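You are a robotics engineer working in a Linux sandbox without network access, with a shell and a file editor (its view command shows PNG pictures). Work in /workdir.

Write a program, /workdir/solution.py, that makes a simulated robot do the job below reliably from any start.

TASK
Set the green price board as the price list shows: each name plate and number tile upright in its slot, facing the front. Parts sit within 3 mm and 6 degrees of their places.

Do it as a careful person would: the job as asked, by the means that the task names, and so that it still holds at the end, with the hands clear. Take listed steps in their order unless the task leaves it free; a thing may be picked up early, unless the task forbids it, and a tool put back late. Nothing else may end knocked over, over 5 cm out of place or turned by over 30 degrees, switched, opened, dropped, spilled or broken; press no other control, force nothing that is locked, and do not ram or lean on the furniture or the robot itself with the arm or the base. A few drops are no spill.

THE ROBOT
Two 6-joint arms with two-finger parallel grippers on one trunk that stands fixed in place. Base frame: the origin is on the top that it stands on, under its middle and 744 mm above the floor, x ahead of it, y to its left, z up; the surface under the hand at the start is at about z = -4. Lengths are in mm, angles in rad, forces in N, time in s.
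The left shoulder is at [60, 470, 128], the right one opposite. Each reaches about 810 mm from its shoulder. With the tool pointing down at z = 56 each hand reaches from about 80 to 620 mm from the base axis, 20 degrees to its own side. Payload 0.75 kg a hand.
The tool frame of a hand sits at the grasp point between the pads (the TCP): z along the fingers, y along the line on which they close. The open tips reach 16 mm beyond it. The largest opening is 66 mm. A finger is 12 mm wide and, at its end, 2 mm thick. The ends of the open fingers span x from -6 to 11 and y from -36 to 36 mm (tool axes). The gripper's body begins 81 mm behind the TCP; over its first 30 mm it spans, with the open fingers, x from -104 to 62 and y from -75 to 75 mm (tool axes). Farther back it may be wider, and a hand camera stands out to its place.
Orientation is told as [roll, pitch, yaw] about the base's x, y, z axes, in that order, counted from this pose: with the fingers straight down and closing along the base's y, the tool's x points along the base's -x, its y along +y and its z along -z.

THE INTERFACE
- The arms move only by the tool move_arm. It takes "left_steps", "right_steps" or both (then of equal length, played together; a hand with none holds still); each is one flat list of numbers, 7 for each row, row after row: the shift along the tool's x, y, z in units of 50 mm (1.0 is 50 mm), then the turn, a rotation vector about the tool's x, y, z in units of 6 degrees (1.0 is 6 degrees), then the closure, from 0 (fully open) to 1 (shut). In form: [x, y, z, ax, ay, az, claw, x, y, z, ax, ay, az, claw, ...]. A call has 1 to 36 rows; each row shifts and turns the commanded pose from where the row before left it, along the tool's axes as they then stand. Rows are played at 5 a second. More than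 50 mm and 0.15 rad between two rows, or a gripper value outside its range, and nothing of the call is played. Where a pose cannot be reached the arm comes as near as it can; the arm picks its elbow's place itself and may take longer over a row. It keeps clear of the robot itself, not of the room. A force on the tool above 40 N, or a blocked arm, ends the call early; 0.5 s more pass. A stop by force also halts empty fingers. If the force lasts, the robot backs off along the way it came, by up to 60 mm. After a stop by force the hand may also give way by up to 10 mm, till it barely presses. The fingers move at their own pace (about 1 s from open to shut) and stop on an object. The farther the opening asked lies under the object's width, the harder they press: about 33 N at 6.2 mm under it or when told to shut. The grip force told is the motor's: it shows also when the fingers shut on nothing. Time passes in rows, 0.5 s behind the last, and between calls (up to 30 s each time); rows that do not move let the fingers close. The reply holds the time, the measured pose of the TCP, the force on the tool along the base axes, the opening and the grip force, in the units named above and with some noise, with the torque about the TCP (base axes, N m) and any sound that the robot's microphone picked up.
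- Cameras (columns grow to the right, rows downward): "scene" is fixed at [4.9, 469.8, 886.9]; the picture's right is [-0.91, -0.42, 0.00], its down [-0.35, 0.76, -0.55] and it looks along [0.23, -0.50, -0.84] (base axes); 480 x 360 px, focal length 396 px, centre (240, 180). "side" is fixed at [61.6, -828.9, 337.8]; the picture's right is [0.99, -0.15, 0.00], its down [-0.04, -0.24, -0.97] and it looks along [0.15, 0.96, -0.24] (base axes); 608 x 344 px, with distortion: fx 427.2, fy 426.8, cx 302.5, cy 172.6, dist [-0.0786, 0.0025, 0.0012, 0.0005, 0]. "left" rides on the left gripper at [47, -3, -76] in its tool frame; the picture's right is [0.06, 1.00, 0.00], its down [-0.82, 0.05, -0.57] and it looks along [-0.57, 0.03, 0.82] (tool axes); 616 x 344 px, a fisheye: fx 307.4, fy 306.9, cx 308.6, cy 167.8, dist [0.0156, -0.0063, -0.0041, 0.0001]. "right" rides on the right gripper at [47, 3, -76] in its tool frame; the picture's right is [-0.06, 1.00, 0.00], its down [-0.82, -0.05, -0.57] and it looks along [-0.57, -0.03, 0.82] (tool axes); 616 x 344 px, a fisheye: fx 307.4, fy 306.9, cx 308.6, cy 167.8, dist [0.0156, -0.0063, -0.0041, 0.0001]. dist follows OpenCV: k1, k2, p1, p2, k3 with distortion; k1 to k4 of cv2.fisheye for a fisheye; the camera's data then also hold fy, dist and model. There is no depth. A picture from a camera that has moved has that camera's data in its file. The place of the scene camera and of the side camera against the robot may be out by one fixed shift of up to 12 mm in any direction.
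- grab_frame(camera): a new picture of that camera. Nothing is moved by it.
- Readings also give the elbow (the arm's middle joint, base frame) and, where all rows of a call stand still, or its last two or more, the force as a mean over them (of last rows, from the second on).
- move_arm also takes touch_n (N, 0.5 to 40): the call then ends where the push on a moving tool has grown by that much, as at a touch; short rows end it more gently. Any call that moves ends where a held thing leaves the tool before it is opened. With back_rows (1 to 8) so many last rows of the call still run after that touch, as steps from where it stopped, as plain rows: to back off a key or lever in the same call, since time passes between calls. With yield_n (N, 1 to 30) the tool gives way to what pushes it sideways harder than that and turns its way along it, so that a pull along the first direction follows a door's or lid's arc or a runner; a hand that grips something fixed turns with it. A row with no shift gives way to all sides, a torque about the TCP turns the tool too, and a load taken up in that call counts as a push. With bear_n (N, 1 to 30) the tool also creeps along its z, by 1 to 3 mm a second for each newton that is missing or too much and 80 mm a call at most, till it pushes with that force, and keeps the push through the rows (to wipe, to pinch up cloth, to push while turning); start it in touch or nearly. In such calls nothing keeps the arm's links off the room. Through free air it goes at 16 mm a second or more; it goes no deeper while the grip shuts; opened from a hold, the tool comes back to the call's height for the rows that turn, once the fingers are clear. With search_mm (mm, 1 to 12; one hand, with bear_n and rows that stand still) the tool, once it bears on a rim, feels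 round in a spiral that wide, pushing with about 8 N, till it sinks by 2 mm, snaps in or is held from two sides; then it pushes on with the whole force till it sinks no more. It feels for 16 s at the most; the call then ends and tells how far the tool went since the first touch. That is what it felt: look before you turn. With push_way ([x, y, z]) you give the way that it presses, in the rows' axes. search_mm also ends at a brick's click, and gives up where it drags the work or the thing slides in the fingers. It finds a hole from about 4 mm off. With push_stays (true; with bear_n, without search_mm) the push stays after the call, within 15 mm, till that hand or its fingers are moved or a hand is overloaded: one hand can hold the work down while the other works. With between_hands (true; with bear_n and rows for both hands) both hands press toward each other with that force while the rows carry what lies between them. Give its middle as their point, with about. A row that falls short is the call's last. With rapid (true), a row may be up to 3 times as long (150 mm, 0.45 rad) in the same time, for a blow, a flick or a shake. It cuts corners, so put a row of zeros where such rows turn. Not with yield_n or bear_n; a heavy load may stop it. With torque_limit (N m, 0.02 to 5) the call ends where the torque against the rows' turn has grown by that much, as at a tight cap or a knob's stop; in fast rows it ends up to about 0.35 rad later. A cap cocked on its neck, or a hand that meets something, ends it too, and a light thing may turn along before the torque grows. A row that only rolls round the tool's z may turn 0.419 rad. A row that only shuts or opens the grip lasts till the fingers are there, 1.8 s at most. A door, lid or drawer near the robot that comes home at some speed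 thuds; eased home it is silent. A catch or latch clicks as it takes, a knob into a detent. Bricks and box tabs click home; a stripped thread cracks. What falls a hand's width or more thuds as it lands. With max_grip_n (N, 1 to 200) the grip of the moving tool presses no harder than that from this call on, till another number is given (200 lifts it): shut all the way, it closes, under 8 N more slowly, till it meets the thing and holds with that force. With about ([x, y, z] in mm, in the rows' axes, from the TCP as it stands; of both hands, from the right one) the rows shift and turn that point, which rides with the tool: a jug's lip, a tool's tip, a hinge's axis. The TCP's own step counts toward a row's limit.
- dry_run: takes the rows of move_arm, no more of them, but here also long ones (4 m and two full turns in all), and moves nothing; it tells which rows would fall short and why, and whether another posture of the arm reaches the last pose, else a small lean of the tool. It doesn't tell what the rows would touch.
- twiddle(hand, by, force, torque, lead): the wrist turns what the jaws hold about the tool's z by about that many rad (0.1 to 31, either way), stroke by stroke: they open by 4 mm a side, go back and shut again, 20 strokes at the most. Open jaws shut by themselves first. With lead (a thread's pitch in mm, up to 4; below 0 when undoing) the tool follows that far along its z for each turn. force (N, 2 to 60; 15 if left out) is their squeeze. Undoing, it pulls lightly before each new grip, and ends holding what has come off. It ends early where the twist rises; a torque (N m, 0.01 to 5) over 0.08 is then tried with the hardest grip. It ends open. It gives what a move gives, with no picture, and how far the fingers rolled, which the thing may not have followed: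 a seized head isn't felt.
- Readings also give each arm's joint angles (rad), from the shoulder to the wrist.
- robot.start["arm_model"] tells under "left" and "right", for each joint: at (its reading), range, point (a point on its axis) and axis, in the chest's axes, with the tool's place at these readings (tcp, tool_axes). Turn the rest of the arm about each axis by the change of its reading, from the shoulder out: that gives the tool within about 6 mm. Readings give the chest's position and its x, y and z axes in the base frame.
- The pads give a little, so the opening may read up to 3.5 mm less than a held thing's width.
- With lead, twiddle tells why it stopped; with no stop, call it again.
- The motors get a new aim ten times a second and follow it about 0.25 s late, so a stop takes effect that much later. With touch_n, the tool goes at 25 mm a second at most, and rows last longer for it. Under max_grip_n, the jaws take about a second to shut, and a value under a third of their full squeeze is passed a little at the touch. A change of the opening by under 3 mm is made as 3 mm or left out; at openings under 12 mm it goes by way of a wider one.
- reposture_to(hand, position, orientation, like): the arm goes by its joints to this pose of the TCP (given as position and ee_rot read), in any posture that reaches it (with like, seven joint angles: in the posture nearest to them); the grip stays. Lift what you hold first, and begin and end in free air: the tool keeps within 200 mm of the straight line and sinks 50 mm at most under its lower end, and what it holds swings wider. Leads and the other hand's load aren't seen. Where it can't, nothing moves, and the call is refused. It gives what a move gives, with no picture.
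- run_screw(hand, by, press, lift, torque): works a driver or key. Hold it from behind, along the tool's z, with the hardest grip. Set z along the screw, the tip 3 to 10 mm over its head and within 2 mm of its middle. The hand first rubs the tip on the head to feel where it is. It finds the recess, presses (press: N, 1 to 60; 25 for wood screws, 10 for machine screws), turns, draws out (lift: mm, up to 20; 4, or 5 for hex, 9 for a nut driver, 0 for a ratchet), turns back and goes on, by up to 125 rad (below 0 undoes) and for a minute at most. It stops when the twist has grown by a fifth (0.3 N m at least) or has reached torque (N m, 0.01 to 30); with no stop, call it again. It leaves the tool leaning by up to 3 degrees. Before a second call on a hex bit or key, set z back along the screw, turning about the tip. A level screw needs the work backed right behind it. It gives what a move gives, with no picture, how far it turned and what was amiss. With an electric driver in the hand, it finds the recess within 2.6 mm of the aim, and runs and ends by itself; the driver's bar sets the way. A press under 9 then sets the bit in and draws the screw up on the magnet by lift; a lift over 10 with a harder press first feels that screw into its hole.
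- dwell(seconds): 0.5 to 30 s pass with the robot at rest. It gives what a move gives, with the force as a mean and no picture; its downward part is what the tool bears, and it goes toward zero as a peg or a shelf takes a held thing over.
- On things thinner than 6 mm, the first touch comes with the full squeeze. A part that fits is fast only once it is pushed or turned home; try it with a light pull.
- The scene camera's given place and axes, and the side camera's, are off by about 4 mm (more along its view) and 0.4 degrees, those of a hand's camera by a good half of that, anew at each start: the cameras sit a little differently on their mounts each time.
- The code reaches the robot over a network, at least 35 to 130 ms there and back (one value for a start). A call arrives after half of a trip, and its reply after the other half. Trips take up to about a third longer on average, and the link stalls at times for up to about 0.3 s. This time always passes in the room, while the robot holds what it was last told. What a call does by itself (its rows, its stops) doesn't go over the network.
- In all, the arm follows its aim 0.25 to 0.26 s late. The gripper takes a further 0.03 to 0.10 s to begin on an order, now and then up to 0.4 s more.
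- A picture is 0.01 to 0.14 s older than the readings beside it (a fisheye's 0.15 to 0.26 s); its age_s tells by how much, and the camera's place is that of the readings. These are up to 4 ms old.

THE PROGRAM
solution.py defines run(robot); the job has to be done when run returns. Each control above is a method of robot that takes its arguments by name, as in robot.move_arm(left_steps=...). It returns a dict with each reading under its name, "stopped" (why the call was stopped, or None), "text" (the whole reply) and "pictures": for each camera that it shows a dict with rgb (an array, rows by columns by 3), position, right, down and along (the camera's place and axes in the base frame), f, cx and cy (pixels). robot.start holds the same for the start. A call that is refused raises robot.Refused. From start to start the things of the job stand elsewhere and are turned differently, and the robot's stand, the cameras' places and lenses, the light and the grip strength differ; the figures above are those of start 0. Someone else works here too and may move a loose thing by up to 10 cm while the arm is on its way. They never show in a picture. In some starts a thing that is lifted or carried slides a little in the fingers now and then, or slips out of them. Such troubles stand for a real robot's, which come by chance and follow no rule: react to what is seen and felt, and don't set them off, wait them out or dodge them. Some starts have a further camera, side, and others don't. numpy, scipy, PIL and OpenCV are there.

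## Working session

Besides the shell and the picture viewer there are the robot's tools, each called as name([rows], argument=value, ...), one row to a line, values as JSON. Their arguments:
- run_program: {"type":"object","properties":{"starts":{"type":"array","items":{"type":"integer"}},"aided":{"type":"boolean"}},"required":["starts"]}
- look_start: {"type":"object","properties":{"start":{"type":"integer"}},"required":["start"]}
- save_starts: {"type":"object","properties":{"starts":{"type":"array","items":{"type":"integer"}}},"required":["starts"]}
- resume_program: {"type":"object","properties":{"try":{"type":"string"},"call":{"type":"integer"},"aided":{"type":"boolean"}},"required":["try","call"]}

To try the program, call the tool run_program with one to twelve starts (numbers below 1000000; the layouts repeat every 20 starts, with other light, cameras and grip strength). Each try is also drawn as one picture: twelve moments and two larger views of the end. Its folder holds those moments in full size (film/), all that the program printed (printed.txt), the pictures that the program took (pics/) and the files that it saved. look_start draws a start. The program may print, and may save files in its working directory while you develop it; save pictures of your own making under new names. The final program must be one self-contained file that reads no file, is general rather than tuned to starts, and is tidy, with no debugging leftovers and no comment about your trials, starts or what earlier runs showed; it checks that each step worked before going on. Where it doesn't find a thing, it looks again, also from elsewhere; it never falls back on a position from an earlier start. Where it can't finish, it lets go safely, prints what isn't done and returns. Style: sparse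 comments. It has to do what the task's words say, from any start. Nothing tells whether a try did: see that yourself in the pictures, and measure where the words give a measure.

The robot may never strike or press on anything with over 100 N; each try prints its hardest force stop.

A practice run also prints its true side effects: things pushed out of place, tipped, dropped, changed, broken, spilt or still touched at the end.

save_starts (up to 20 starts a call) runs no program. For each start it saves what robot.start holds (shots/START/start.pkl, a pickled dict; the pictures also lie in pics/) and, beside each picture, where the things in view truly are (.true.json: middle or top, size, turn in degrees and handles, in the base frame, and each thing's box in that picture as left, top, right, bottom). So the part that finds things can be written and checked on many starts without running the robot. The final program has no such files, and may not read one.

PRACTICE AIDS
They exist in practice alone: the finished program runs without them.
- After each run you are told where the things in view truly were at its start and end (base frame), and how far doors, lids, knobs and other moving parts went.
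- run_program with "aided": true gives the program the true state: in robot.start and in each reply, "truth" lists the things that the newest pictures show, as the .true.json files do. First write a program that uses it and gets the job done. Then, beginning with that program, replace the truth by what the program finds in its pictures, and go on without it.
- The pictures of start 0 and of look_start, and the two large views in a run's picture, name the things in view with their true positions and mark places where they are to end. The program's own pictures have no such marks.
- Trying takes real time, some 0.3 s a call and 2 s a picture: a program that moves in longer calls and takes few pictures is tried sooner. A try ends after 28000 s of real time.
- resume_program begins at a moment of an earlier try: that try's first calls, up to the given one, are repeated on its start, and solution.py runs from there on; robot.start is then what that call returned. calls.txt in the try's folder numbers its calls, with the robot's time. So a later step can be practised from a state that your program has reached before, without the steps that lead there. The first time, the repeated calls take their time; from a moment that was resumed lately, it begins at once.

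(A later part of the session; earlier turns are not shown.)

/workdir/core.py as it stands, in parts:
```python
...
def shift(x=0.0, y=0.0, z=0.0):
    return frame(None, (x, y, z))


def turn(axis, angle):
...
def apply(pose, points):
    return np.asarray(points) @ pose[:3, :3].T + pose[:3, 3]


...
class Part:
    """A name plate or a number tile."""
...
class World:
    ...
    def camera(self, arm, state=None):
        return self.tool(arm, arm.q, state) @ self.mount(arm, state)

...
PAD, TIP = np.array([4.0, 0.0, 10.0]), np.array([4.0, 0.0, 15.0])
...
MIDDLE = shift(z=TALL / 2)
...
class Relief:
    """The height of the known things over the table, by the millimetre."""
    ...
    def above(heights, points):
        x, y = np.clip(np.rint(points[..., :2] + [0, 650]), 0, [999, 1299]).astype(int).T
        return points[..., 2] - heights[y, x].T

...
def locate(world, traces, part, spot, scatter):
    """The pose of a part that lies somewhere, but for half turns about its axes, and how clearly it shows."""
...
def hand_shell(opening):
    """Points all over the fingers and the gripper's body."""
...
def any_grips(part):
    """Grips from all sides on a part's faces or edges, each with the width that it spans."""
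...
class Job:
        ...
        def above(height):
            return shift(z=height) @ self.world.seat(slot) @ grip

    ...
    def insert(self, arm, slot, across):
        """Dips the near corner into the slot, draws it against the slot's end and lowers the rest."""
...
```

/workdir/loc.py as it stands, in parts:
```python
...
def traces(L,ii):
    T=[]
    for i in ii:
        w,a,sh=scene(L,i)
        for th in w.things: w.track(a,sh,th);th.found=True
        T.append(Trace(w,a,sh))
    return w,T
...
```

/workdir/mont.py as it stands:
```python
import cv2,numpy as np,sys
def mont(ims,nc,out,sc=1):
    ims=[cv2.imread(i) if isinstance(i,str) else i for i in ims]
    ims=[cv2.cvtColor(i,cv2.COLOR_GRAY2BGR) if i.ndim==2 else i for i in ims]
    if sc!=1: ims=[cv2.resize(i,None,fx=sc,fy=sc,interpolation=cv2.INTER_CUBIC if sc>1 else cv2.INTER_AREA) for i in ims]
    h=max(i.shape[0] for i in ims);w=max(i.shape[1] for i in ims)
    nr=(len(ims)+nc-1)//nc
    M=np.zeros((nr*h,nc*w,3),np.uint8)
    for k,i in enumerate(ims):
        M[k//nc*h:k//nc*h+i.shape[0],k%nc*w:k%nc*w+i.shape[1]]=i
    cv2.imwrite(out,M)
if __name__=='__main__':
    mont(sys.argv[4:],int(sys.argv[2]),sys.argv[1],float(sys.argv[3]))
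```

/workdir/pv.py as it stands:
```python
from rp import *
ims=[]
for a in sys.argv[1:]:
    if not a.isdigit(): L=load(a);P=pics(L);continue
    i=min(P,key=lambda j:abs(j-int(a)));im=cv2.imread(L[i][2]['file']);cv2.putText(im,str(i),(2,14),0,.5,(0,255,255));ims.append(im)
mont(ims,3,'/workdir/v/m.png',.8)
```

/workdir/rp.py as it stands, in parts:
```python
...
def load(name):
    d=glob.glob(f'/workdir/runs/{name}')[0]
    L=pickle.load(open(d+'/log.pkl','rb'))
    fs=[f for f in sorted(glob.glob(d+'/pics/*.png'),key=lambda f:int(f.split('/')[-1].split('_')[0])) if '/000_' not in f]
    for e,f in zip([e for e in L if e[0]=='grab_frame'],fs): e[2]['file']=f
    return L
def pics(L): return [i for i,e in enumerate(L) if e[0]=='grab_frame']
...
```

```bash
cd /workdir && cat nt.sh; ./nt.sh 034_start71 140 275 "R |TROUBLE" 190; echo; ./nt.sh 034_start78 40 240 "R |TROUBLE" 175
```

```text
#!/bin/bash
# nt.sh run from to [pattern]
awk -F'[][]' -v a=$2 -v b=$3 '$2>=a && $2<=b' /workdir/runs/$1/notes.txt | grep -E "${4:- R |TROUBLE}" | sed -E 's/ +/ /g; s/\[ /[/g; s/ \]/]/g' | cut -c1-${5:-170}
[142] seize R right o5.0 True pad [0.6 -0. 30.5] F[-0.8 -0.2 2.1]
[145] R DROP 0.7537061030958482
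[153] R locate 6.8 [323.7 -86.9 -4.9] tilt 89 yaw -63 up[-0. -1. 0.] true number four [-2.7 -0.1 0.9] tilt 90 yaw -63.0
[153] way_round R [3.6 -0. -0.6 0.] True
[153] picks R 101 right span 34.0 upright False pad [0. 0. 26.] z [-0. 0. -1.] gap 45.0
[168] creep R miss [-0.9 -0.1 -4.] F[-1.3 0.2 7.4]
[170] seize R right o33.1 False pad [-0. -3.7 27.6] F[-1. -5.2 14.4]
[175] sight R off [-0. -0. 0. 0. -0. 0.] [222.1 -0.1 310.1] tilt 47 yaw -4 up[-0.2 -0.7 0.7] true number four [-3.1 0.1 -0.1] tilt 48 yaw -5.0
[181] seize R left o5.0 True pad [-0.3 0. 34.7] F[-0.4 -0.9 0.9]
[205] attempt TROUBLE advance [6] it is not seated
[207] R MOVED price board 25 
[209] attempt TROUBLE advance [6] the price board has moved
[217] R locate 1.3 [399.6 10.6 63.8] tilt 1 yaw 126 up[0. -0. 1.] true number four [-2.6 -0.6 -0.8] tilt 1 yaw -53.0
[217] way_round R [0.1 -0.1 -0.1 0.1] True
[217] picks R 60 left span 6.0 upright False pad [-9. 0. 26.] z [0.1 -0.2 -1.] gap 17.0
[242] creep R miss [0.9 0.3 2.9] F[0.7 -0.7 1.3]
[243] seize R left o5.0 False pad [-8.7 0. 23.1] F[0.5 -0.6 1.]
[245] attempt TROUBLE advance [6] the arms cannot pass it on
[245] attempt TROUBLE advance [6] the arms cannot pass it on
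[245] attempt TROUBLE advance [6] the arms cannot pass it on
[245] attempt TROUBLE advance [6] the arms cannot pass it on
[245] attempt TROUBLE advance [6] the arms cannot pass it on
[245] attempt TROUBLE set_down [] the table has no room
[245] R END False [400.4 10.4 62.7] tilt 0 yaw -53 up[0. 0. 1.] true number one t [-37.4 44.6 0.3] tilt 0 yaw -53.0
[252] seize R left o5.0 True pad [-40.7 0. 35.6] F[-0.5 0.2 1.9]
[255] R DROP 0.24320305091263406
[263] R locate 5.4 [350.3 355.5 43.8] tilt 90 yaw -97 up[-0. 1. -0.] true kiwi name pl [-4.3 -1.5 0.2] tilt 90 yaw -97.0
[263] way_round R [0. -3.7 -0. -3.9] False
[263] picks R 12 left span 52.0 upright False pad [-60. 0. 26.] z [0. -0. -1.] gap 63.0
[275] creep R miss [-1.4 0.6 -2.4] F[0.3 -0.6 10.6]

[47] seize R right o4.8 True pad [-0.2 0. 31.5] F[-0.3 0.5 2.9]
[50] R DROP 0.11861596168395827
[58] R locate 4.5 [245. -312.7 32.7] tilt 63 yaw -66 up[0.3 -0.8 0.5] true number one t [-4. 0.7 -0.7] tilt 61 yaw -68.0
[58] way_round R [3.2 -0. -0.5 0.] True
[58] picks R 0 
[68] creep R miss [-1. -0.8 -7.] F[-0.8 0.1 8.7]
[70] drag R True to [200.7 -320.5 32.7]
[79] R locate 4.6 [245.3 -312.4 32.2] tilt 58 yaw -66 up[0.2 -0.8 0.5] true number one t [-4.3 -0.6 -1.2] tilt 57 yaw -67.0
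[79] way_round R [3.7 -0.1 -0.6 0.1] True
[79] picks R 0 
[80] R MOVED tile holder 31 
[83] attempt TROUBLE advance [5] the tile holder has moved
[91] R locate 3.9 [244.8 -313.2 31.9] tilt 57 yaw 114 up[-0.2 0.8 0.5] true number one t [-3.8 0.2 -0.9] tilt 57 yaw -67.0
[91] way_round R [3.5 -0.1 -0.6 0.1] False
[91] picks R 0 
[91] drag R False to [244.8 -313.2 31.9]
[91] attempt TROUBLE advance [5] a fallen part cannot be gripped
[100] R locate 4.0 [244.7 -313. 32.1] tilt 57 yaw 114 up[-0.2 0.8 0.5] true number one t [-3.7 -0. -1.1] tilt 57 yaw -67.0
[100] way_round R [3.4 -0.1 -0.7 0.1] False
[100] picks R 0 
[112] creep R miss [-1.2 -1.2 -5.6] F[-1.3 -1.8 7.4]
[114] drag R True to [200.4 -320.8 32.1]
[122] R locate 4.6 [245.3 -313.3 31.9] tilt 121 yaw -68 up[0.2 0.8 -0.5] true number one t [-4.3 0.3 -1.9] tilt 59 yaw -68.0
[122] way_round R [3.4 -0.1 -0.6 0.1] False
[122] picks R 0 
[134] creep R miss [-2.3 -0.5 -6.9] F[-0.4 -2.2 7.7]
[136] drag R True to [200.9 -321.1 31.9]
[144] R locate 4.6 [245.7 -312.2 31.2] tilt 60 yaw -69 up[0.2 -0.8 0.5] true number one t [-3.7 0.2 -2.2] tilt 61 yaw -68.0
[144] way_round R [3.4 -0. -0.7 0.] True
[144] picks R 0 
[155] creep R miss [-0.5 -0.3 -5.4] F[-0.7 -1.1 6.2]
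[157] drag R True to [201.4 -320. 31.2]
[166] R locate 4.7 [245.3 -313.3 29.6] tilt 119 yaw -70 up[0.2 0.9 -0.5] true number one t [-3.3 0.3 -1.6] tilt 65 yaw -69.0
[166] way_round R [3. -0. -0.8 0.] False
[166] picks R 0 
[166] drag R False to [245.3 -313.3 29.6]
[166] attempt TROUBLE advance [5] a fallen part cannot be gripped
[175] R locate 4.1 [245.3 -313.4 29.7] tilt 61 yaw -71 up[0.2 -0.9 0.5] true number one t [-3.3 0.4 -1.7] tilt 65 yaw -69.0
[175] way_round R [2.9 -0. -0.9 0.] True
[175] picks R 0 
[175] drag R False to [245.3 -313.4 29.7]
[175] attempt TROUBLE advance [5] a fallen part cannot be gripped
[182] R MOVED tile holder 90 
[184] attempt TROUBLE advance [5] the tile holder has moved
[189] R MOVED plate holder 24 
[193] R locate 4.2 [245.4 -313.3 29.5] tilt 117 yaw -70 up[0.2 0.9 -0.5] true number one t [-3.4 0.3 -1.5] tilt 65 yaw -69.0
[193] way_round R [3.1 -0. -0.7 0.] False
[193] picks R 0 
[205] creep R miss [-0.3 -0.9 -6.6] F[-2.6 -1.1 13.2]
[207] drag R True to [201.1 -321.2 29.5]
[215] R locate 4.8 [245.5 -313.4 30.2] tilt 66 yaw 108 up[-0.1 0.9 0.4] true number one t [-3.5 0.4 -2.2] tilt 71 yaw -69.0
[215] way_round R [2.8 -0. -0.7 0.] False
[215] picks R 0 
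[227] creep R miss [-0.3 0.2 -5.8] F[-1.5 -3.5 8.2]
[229] drag R True to [226.7 -306.5 30.2]
[233] R MOVED tile holder 16 
[237] attempt TROUBLE advance [5] the tile holder has moved
[237] R END False [376.2 27.9 68.2] tilt 0 yaw -85 up[0. 0. 1.] true number six t [-67.2 -252.9 -18.2] tilt 0 yaw -88.0
```

```bash
cd /workdir && python3 pv.py 034_start71 211 213 215 217 034_start78 52 54 56 58
```

```text
(no output)
```

View /workdir/v/m.png

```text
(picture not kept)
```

```bash
cd /workdir && cat src/5_reading.py; ./nt.sh 034_start71 176 246 "." 150 | tail -50
```

```text
# ---------------------------------------------------------------- reading

class Face:
    """A printed area (x0, x1, z0, z1) at a pose on a thing, with the clearest picture of it so far."""

    def __init__(self, thing, pose, box, margin, needed):
        self.thing, self.pose, self.box, self.margin, self.needed = thing, pose, box, margin, needed
        self.probes = apply(pose, corners(np.linspace(*box[:2], 6), [-1], np.linspace(*box[2:], 3)))
        x0, x1, z0, z1 = box + margin * np.array([-1, 1, -1, 1])
        x, z = np.meshgrid(np.arange(x0, x1, 0.5), np.arange(z1, z0, -0.5))
        self.grid = np.dstack([x, 0 * x, z])
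        self.ink, self.letters, self.clarity = None, None, 0.0

    def inked(self, shot, view):
        grey = np.log(shot.sample(shot.rgb, shot.project(apply(view, self.grid)))[..., 1] + 4)
        return cv2.GaussianBlur(1 - np.exp(grey - ndimage.grey_closing(cv2.GaussianBlur(grey, (0, 0), 2), 41)), (0, 0), 1)

    def capture(self, shot, view):
        """Keeps the print, and its lettering cut out and brought to a standard size."""
        ink = self.inked(shot, view @ self.pose)
        core = (slice(2 * self.margin, -2 * self.margin),) * 2
        strokes, count = ndimage.label(ink > max(0.5 * np.percentile(ink[core], 97), 0.15))
        whole = np.bincount(strokes.ravel())
        kept = (np.bincount(strokes[core].ravel(), minlength=count + 1) > 0.6 * whole) & (whole > 60)
        rows, columns = np.nonzero(kept[strokes] & (strokes > 0))
        if len(rows):
            crop = ink[rows.min():rows.max() + 1, columns.min():columns.max() + 1]
            size = (120, 24) if ink.shape[1] > 120 else (24, 32)
            self.letters = cv2.GaussianBlur(cv2.resize(crop, size, interpolation=cv2.INTER_AREA), (0, 0), 1.2)
            self.ink = ink * ndimage.binary_dilation(kept[strokes] & (strokes > 0), iterations=3)
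        return len(rows) > 0

    def evidence(self, shot, view):
        """From -1 if the shot shows a blank where the face would be, to 1 if it shows the print."""
        if unit(inv(view @ shift(z=TALL / 2))[:3, 3])[1] > -0.25:
            return 0.0
        shown, seen = shot.shows(apply(view, self.grid)), self.inked(shot, view)
        # What runs right across the face is shadow.
        for axis in (1, 0):
            seen -= np.percentile(seen, 10, axis, keepdims=True).clip(0)
        seen, kept, whole = (cv2.GaussianBlur(ink, (0, 0), 4) for ink in (shown * seen, shown * self.ink, self.ink))
        return (kept * (2 * np.minimum(seen, 1.2 * kept) - kept)).sum() / (whole ** 2).sum()

    def likeness(self, other):
        if self.letters is None or other.letters is None or self.letters.shape != other.letters.shape:
            return 0.0
        return np.corrcoef(self.letters.ravel(), other.letters.ravel())[0, 1]


def slot_face(slot):
    box = (-13, 13, 17, 48) if slot.width == TILE else (-30, 61, 17, 48)
    return Face(slot.thing, slot.seat @ shift(y=-THICK / 2), box, 4, 0.6)


def list_faces(sheet):
    """The list's names and digits, in the order of the board's slots."""
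    boxes = [(-133, 22, -22, 9)] + [(x - 14, x + 14, -20, 20) for x in FIGURES[1:]]
    return [Face(sheet, SHEET @ shift(z=line), box, 10, 0.45) for line in LINES for box in boxes]


class Reader:
    """Works out how well faces of one thing show from a place, and where they would show best."""

    def __init__(self, world, faces):
        self.world, self.faces, self.thing = world, faces, faces[0].thing
        self.probes = np.array([face.probes for face in faces])

    def done(self):
        return all(face.clarity >= 1 for face in self.faces)

    def clarity(self, eye):
        """Each face's resolution from the eye (in the thing's frame) against what it needs; 0 if hidden."""
        sight = self.probes - eye
        hidden = np.zeros(len(self.faces), bool)
        for solid, pose in self.world.around(self.world.pose(self.thing)):
            hidden |= (solid.cast(shift(*-eye) @ pose, sight.reshape(-1, 3))[0] < 1).reshape(len(hidden), -1).any(1)
        scale = 307 * (sight.mean(1) @ self.faces[0].pose[:3, 1]) / (sight.mean(1) ** 2).sum(1)
        return np.maximum(scale, 0) * ~hidden / [face.needed for face in self.faces]

    def framed(self, shot, view, border):
        return shot.sample(shot.room, shot.project(apply(view, self.probes))).min(1) > border

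    def offer(self, shot, view):
        for face, clarity in zip(self.faces, self.clarity(inv(view)[:3, 3]) * self.framed(shot, view, 4)):
            if clarity > face.clarity and face.capture(shot, view):
                face.clarity = clarity

    def vantages(self, arms):
        """Pairs of arm and hand pose, the most telling first."""
        wanted = np.array([face.clarity < 1 for face in self.faces])
        stand, middle, found = self.world.pose(self.thing), self.probes[wanted].mean((0, 1)), []
        hands = [turn("z", yaw * DEG) @ turn("y", -lean * DEG) @ DOWN
                 for yaw in range(-180, 180, 20) for lean in (-24, -12, 0, 12, 24)]
        for side, up, far in itertools.product((0, -20, 20, -40, 40), (25, 38, 50, 60), (170, 230, 310, 400)):
            eye = middle + apply(turn("z", side * DEG) @ turn("x", -up * DEG), (0, -far, 0))
            clarity = self.clarity(eye)
            worth = wanted * (clarity > 1.08) * (2 + np.minimum(clarity, 1.7))
            for hand in hands if worth.any() else ():
                camera = frame((hand @ arms[0].mount)[:3, :3], apply(stand, eye))
                gain = worth @ self.framed(arms[0].blank, inv(camera) @ stand, 13)
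                for arm in arms if gain else ():
                    pose = camera @ inv(arm.mount)
                    found.append((gain * (1 - 0.01 * abs(arm.chain.inverse(pose) - arm.q).sum()), arm, pose))
        return [entry[1:] for entry in sorted(found, key=lambda entry: -entry[0])]


[200] glide left to [397.1 14.2 89.8] miss [-0.6 1.2 -2.4] F[6.7 -8.3 -0.3] o5.0
[201] glide left to [398.2 12.6 86.2] miss [-0.7 1. -2.5] F[-2.7 2.8 0.5] o5.0
[202] glide left to [400.1 10.1 82.4] miss [-0.3 0.2 -0.5] F[-3. 2.4 0.3] o5.0
[204] glide left to [400.3 10.1 127.7] miss [1.2 -1.2 2.2] F[-4.6 5.9 -2.9] o18.0
[205] track left price board q0.78 s189 [347.9 78.5 -52.7] z-7.5
[205] track left tile holder q0.89 s75 [330.9 -246.3 -70.9] z-7.5
[205] edge_on False [0.4 -0.1] 0.4 True
[205] attempt TROUBLE advance [6] it is not seated
[206] glide left to [463.4 -7.2 179.9] miss [-0.6 -0.8 5.6] F[2. -3.7 1.5] o66.0
[207] track left price board q0.92 s447 [347.8 78.5 -52.7] z-7.5
[207] track left tile holder q0.92 s52 [330.7 -246.4 -70.9] z-7.5
[207] R MOVED price board 25 
[208] glide left to [332.5 127.7 209.9] miss [1.1 -1.3 -3.3] F[4.1 -5. 1.7] o66.0
[209] track left price board -
[209] discover left price board q0.91 s513 [348.3 78.9 -52.6] z-7.5
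[209] attempt TROUBLE advance [6] the price board has moved
[210] glide left to [463.4 -7.2 179.9] miss [0.8 -0.3 0.9] F[4.4 -6.7 0.9] o66.0
[211] track left price board q0.93 s457 [347.8 78.8 -52.7] z-7.5
[211] track left tile holder q0.90 s55 [330.6 -246.4 -70.9] z-7.4
[212] glide left to [368.2 130. 192.1] miss [-0.6 -0.2 0.6] F[3.9 -4.6 1.9] o66.0
[213] track left price board q0.94 s540 [348. 78.8 -52.7] z-7.4
[213] track left tile holder q0.96 s108 [330.6 -246.5 -70.9] z-7.4
[214] glide left to [302.7 66.6 174.3] miss [-0.5 1.2 2.1] F[1.7 -1. 1.9] o66.0
[215] track left price board q0.92 s778 [348.3 78.9 -52.7] z-7.4
[215] track left plate holder q0.92 s46 [302.8 383.8 -96.7] z-7.4
[216] glide left to [399.8 -55.6 179.9] miss [-0.6 -0.3 -1.3] F[1.2 -1.1 1.5] o66.0
[217] track left price board q0.87 s618 [348.2 79. -52.6] z-7.3
[217] track left tile holder q0.95 s91 [330.7 -246. -70.9] z-7.3
[217] R locate 1.3 [399.6 10.6 63.8] tilt 1 yaw 126 up[0. -0. 1.] true number four [-2.6 -0.6 -0.8] tilt 1 yaw -53.0
[217] way_round R [0.1 -0.1 -0.1 0.1] True
[217] picks R 60 left span 6.0 upright False pad [-9. 0. 26.] z [0.1 -0.2 -1.] gap 17.0
[218] dry_run ['every row is in reach: ']
[219] glide left to [395.8 15.3 142.3] miss [0.7 -0.2 -3.3] F[2.3 -3.3 -0.4] o66.0
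[220] track left price board q0.72 s234 [348.3 78.8 -52.6] z-7.3
[220] track left tile holder q0.88 s69 [330.8 -246. -71.] z-7.3
[221] glide left to [400.7 8.6 108.3] miss [0. -1. 1.3] F[1.3 -1.1 1.6] o17.4
[223] settle [-0.5 0.2 -2.1]
[242] creep R miss [0.9 0.3 2.9] F[0.7 -0.7 1.3]
[243] seize R left o5.0 False pad [-8.7 0. 23.1] F[0.5 -0.6 1.]
[244] glide left to [405.5 2.3 131.4] miss [0.8 0.5 -1.6] F[-0.5 2.8 -2.6] o5.0
[245] glide left to [404.6 1.8 138.3] miss [0.2 -0.4 -0.7] F[-1.2 1.8 -2.3] o5.0
[245] attempt TROUBLE advance [6] the arms cannot pass it on
[245] attempt TROUBLE advance [6] the arms cannot pass it on
[245] attempt TROUBLE advance [6] the arms cannot pass it on
[245] attempt TROUBLE advance [6] the arms cannot pass it on
[245] attempt TROUBLE advance [6] the arms cannot pass it on
[245] attempt TROUBLE set_down [] the table has no room
[245] R END False [400.4 10.4 62.7] tilt 0 yaw -53 up[0. 0. 1.] true number one t [-37.4 44.6 0.3] tilt 0 yaw -53.0
[246] dry_run ['every row is in reach: ']
[246] plan PLAN 33>0 via 0 left 0.36
```

```bash
cd /workdir && python3 - <<'E'
from rp import *
L=load('034_start78')
last=None
for i in pics(L):
    if 40<i<300:
        T=L[i][2].get('truth') or []
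        s=[(t['name'][7:11],t['centre'],t.get('tilt'),t['yaw']) for t in T if (('five' in t['name'] and t['centre'][1]>-340) or 'tile holder' in t['name'])]
        if s!=last and len(s)==2: print(i,s); last=s
E
./nt.sh 034_start78 216 262 "glide|R |TROUBLE" 150; python3 pv.py 034_start78 209 213 231 235
```

```text
43 [('five', [266.0, -318.0, 40.0], 0, -88.0), ('lder', [265.0, -295.0, 16.0], 0, -88.0)]
52 [('five', [269.0, -318.0, 40.0], 9, -88.0), ('lder', [265.0, -295.0, 16.0], 0, -88.0)]
73 [('five', [270.0, -318.0, 41.0], 11, -88.0), ('lder', [265.0, -295.0, 16.0], 0, -88.0)]
116 [('five', [271.0, -317.0, 43.0], 14, -88.0), ('lder', [265.0, -295.0, 16.0], 0, -88.0)]
138 [('five', [273.0, -317.0, 44.0], 20, -88.0), ('lder', [265.0, -295.0, 16.0], 0, -88.0)]
160 [('five', [276.0, -317.0, 44.0], 27, -88.0), ('lder', [265.0, -295.0, 16.0], 0, -88.0)]
209 [('five', [285.0, -317.0, 36.0], 61, -88.0), ('lder', [265.0, -295.0, 16.0], 0, -88.0)]
[218] glide right to [237.4 -312.6 116.7] miss [-0. -0.2 -1.9] F[2.7 1.9 0.4] o66.0
[221] glide right to [237.3 -312.7 54.7] miss [0. -0.1 -1.] F[0.6 1.1 3.4] o0.0
[227] creep R miss [-0.3 0.2 -5.8] F[-1.5 -3.5 8.2]
[228] glide right to [218.6 -305.8 44.5] miss [-0.3 0.5 -0.4] F[3.5 1.3 -1.4] o0.0
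[229] glide right to [218.9 -306.2 114.8] miss [0.9 2.3 1.6] F[0.6 -0.3 -2.4] o0.0
[229] drag R True to [226.7 -306.5 30.2]
[230] glide right to [327. -303.7 173.4] miss [0.9 0.8 1.9] F[-2.6 -2.3 -2.2] o66.0
[232] glide right to [229.5 -395.3 155.6] miss [-1.4 -1.2 -0.1] F[3.1 2.6 0.] o66.0
[233] R MOVED tile holder 16 
[234] glide right to [137.9 -309.4 155.6] miss [-0.3 -1.1 -0.6] F[2.1 1.1 0.2] o66.0
[236] glide right to [223.9 -217.7 155.6] miss [-0.4 2.1 1.4] F[-2.5 -2.1 -0.8] o66.0
[237] attempt TROUBLE advance [5] the tile holder has moved
[237] R END False [376.2 27.9 68.2] tilt 0 yaw -85 up[0. 0. 1.] true number six t [-67.2 -252.9 -18.2] tilt 0 yaw -88.0
[240] glide right to [268. -269.2 137.5] miss [0.6 1.3 0.] F[-2.5 -2.1 -0.4] o66.0
[242] glide right to [267.9 -269. 91.5] miss [-0.6 -0.8 -1.5] F[0.6 0.3 2.7] o22.3
[244] glide right to [267.8 -269. 57.6] miss [-0.4 0.2 -0.1] F[1. 0.3 2.] o22.3
[245] seize R right o4.8 True pad [0.3 -0. 31.7] F[0.3 0.4 2.6]
[246] glide right to [268.1 -269.3 82.2] miss [0.9 0.8 1.2] F[0.3 -0.3 -2.8] o4.8
[247] glide right to [369.1 -51.1 194.5] miss [-0.1 0.8 1.] F[-4.6 -6.6 -2.1] o4.8
[248] glide right to [362.4 -69.6 203.5] miss [-0.6 -1.5 0.5] F[3.7 6. 1.2] o19.8
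[248] R DROP 0.8323372691648385
[249] glide right to [438.6 -49. 216.1] miss [0. 0.6 -0.1] F[0.2 0.1 2.1] o66.0
[251] glide right to [372. -140.6 155.] miss [-0.3 -0.5 -0.3] F[4.2 4.9 1.5] o66.0
[253] glide right to [284.2 -77.5 155.] miss [-1.1 0.6 1.] F[1.7 1.6 1.9] o66.0
[255] glide right to [351.8 2.4 175.5] miss [0.1 0.3 -0.6] F[1.2 1.2 2.2] o66.0
[256] R locate 2.0 [370. -54.5 82.9] tilt 180 yaw -85 up[0. 0. -1.] true number four [-3. -0.5 -1.9] tilt 0 yaw -85.0
[256] way_round R [1.3 -0.9 -0.1 -0.8] False
[256] picks R 376 right span 6.0 upright True pad [0. 0. 32.] z [-0. -0. -1.] gap 17.0
[258] glide right to [370.6 -58. 168.9] miss [-0. 0.1 -0.4] F[-4.4 -5.3 -2.9] o66.0
[260] glide right to [370.7 -58.4 129.9] miss [0.2 -0.2 -1.] F[5. 5.9 0.3] o16.6
```

View /workdir/v/m.png

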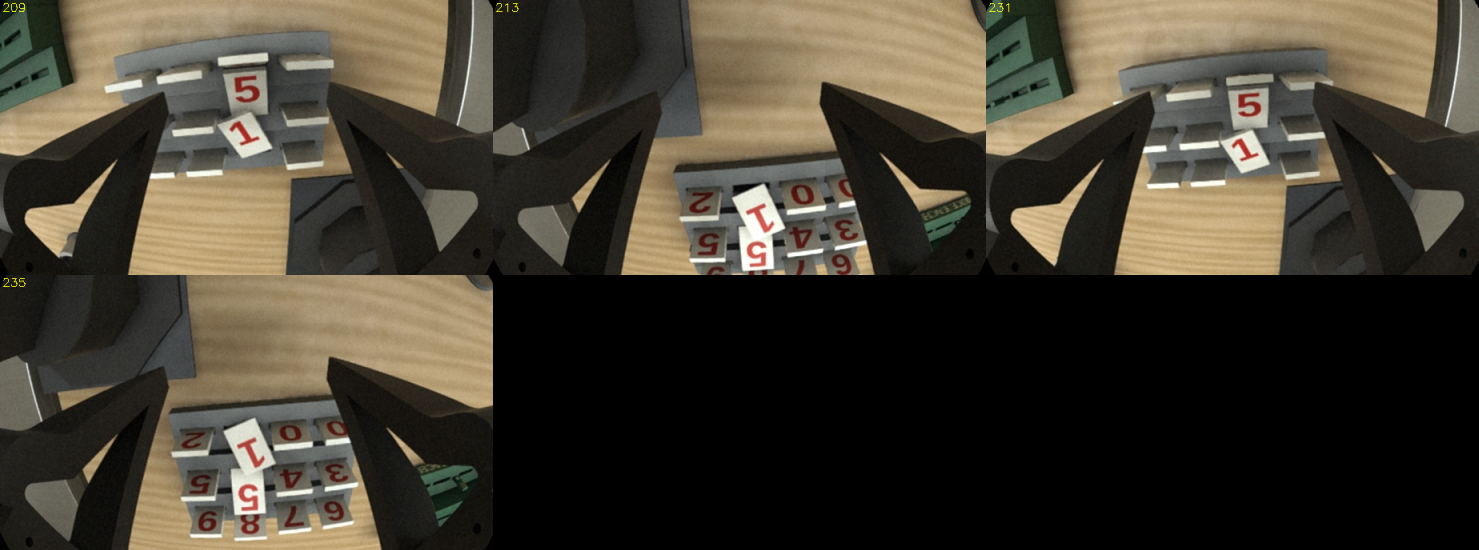

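```bash
cd /workdir && for d in runs/0[23]*; do [ -f $d/notes.txt ] && awk -v d=$d '/R locate/{l=$0} /R DROP|slipped/{first=1} /picks R/{ if (first && $4==0) print d, l; if(first) n++; first=0} END{if(n) print d, "N", n}' $d/notes.txt; done | sed -E 's/ +/ /g' | awk '$2=="N"{n+=$3;next}{print substr($0,6,150)} END{print n}'
cat > /tmp/pk.py <<'E'
import sys; sys.path.insert(0,'/workdir')
from loc import *
L=load(sys.argv[1]);i=int(sys.argv[2]);wd=float(sys.argv[3]);ii=[j for j in pics(L) if j<=i][-4:]
w,T=traces(L,ii);spot=np.mean([t.camera[:3,3] for t in T],0);P,s=locate(w,T,Part(wd),spot,130);print(s,(P@MIDDLE)[:3,3],P[2,:3])
rel=Relief(w);out=[]
for grip,span in any_grips(Part(wd)):
    lean=np.clip(np.arcsin((P@grip)[2,1]*.999),-.6,.6)
    for skew in (0,lean/2,lean):
        pose=P@grip@shift(*PAD)@turn('x',skew)@shift(*-PAD)
        if pose[2,2]<-.7:
            f=lambda poses,o: rel.above(rel.map,np.vstack([apply(p,hand_shell(o)) for p in poses])).min()
            out.append((round(min(f([pose@shift(z=-4)],span+1),f([pose@shift(z=-z) for z in (4,20,45)],span+7)),1),span,round(skew,2),apply(grip,PAD),pose[:3,2]))
out.sort(key=lambda e:-e[0])
for o in [o for o in out if o[2]==0][:4]+[o for o in out if o[2]!=0][:6]: print(*o)
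E
python3 /tmp/pk.py 034_start78 58 34
```

```text
020_start40 [251] R locate 5.0 [238.7 305.6 20.1] tilt 75 yaw -97 up[ 0. -1. 0.3] true avocado name [ 5.3 -0.6 1.9] tilt 75 yaw -97.0
020_start44 [71] R locate 12.2 [ 390.8 -103.3 -5.4] tilt 88 yaw -68 up[-0. 1. 0.] true number eight [ 0.2 1.3 -0.6] tilt 90 yaw -69.0
021_start41 [103] R locate 1.3 [ 120.7 -406. 25.7] tilt 86 yaw -24 up[-1. 0. 0.1] true number two t [-11.7 82. 0.3] tilt 0 yaw -83.0
021_start41 [801] R locate 11.5 [356.3 222.4 -3.8] tilt 89 yaw 162 up[-0. -1. 0.] true kiwi name pl [-0.3 2.6 -0.2] tilt 90 yaw -17.0
022_start48 [545] R locate 5.1 [276.2 12.4 45.5] tilt 30 yaw 90 up[-0. 0.5 0.9] true lime name pl [-1.2 -1.4 0.5] tilt 152 yaw 90.0
023_start42 [291] R locate 6.6 [366. 354.6 25.5] tilt 105 yaw -93 up[-0. 1. -0.3] true avocado name [-1. -3.6 0.5] tilt 105 yaw 86.0
023_start47 [374] R locate 6.4 [256. 400.3 27. ] tilt 90 yaw -116 up[ 0. -1. -0.] true lime name pl [-1. 2.7 -1. ] tilt 90 yaw -115.0
023_start51 [290] R locate 6.4 [238. 130.1 24.1] tilt 90 yaw 125 up[-0. 1. 0.] true kiwi name pl [-3. -0.1 0.9] tilt 90 yaw -55.0
023_start51 [388] R locate 5.7 [240.2 386.3 20.8] tilt 77 yaw 83 up[-0. 1. 0.2] true avocado name [-3.2 -2.3 2.2] tilt 76 yaw -96.0
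023_start55 [64] R locate 4.6 [ 246.2 -267.1 25.9] tilt 89 yaw -115 up[-0. 1. 0.] true number five [4.8 4.1 0.1] tilt 90 yaw 66.0
031_start69 [132] R locate 7.1 [ 242.9 -121.4 -4.8] tilt 91 yaw 98 up[-0. -1. -0.] true number one t [ 3.1 3.4 -0.2] tilt 90 yaw -83.0
031_start69 [365] R locate 4.1 [255.9 380.2 19.8] tilt 76 yaw -74 up[-0. -1. 0.2] true avocado name [4.1 0.8 0.2] tilt 74 yaw -74.0
034_start78 [58] R locate 4.5 [ 245. -312.7 32.7] tilt 63 yaw -66 up[ 0.3 -0.8 0.5] true number one t [-4. 0.7 -0.7] tilt 61 yaw -68.0
034_start78 [330] R locate 6.5 [ 328.9 -163.4 1.8] tilt 91 yaw -71 up[ 0. 1. -0.] true number eight [-3.9 -0.6 -1.8] tilt 90 yaw -71.0
141
4.518833522849503 [ 244.98 -312.38   32.6 ] [ 0.32  0.83 -0.46]
-2.0 52.0 0 [-6.1  -0.78 26.  ] [ 0.44  0.17 -0.88]
-2.3 52.0 0 [-9.  0. 26.] [ 0.44  0.17 -0.88]
-2.4 52.0 0 [-11.9    0.78  26.  ] [ 0.44  0.17 -0.88]
-2.5 52.0 0 [-6.  0. 26.] [ 0.56 -0.06 -0.83]
-11.8 34.0 0.16 [ 0.   1.5 19.6] [ 0.05 -0.15 -0.99]
-12.4 34.0 0.32 [-0.  0. 23.] [ 0.41  0.22 -0.89]
-12.7 34.0 -0.32 [ 0.  0. 41.] [ 0.41  0.22 -0.89]
-13.0 34.0 0.32 [-0.   -2.12 32.88] [-0.24 -0.1  -0.97]
-13.1 34.0 -0.32 [ 0.  0. 35.] [ 0.57  0.34 -0.75]
-13.1 34.0 -0.32 [ 0.  0. 38.] [ 0.41  0.22 -0.89]
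```

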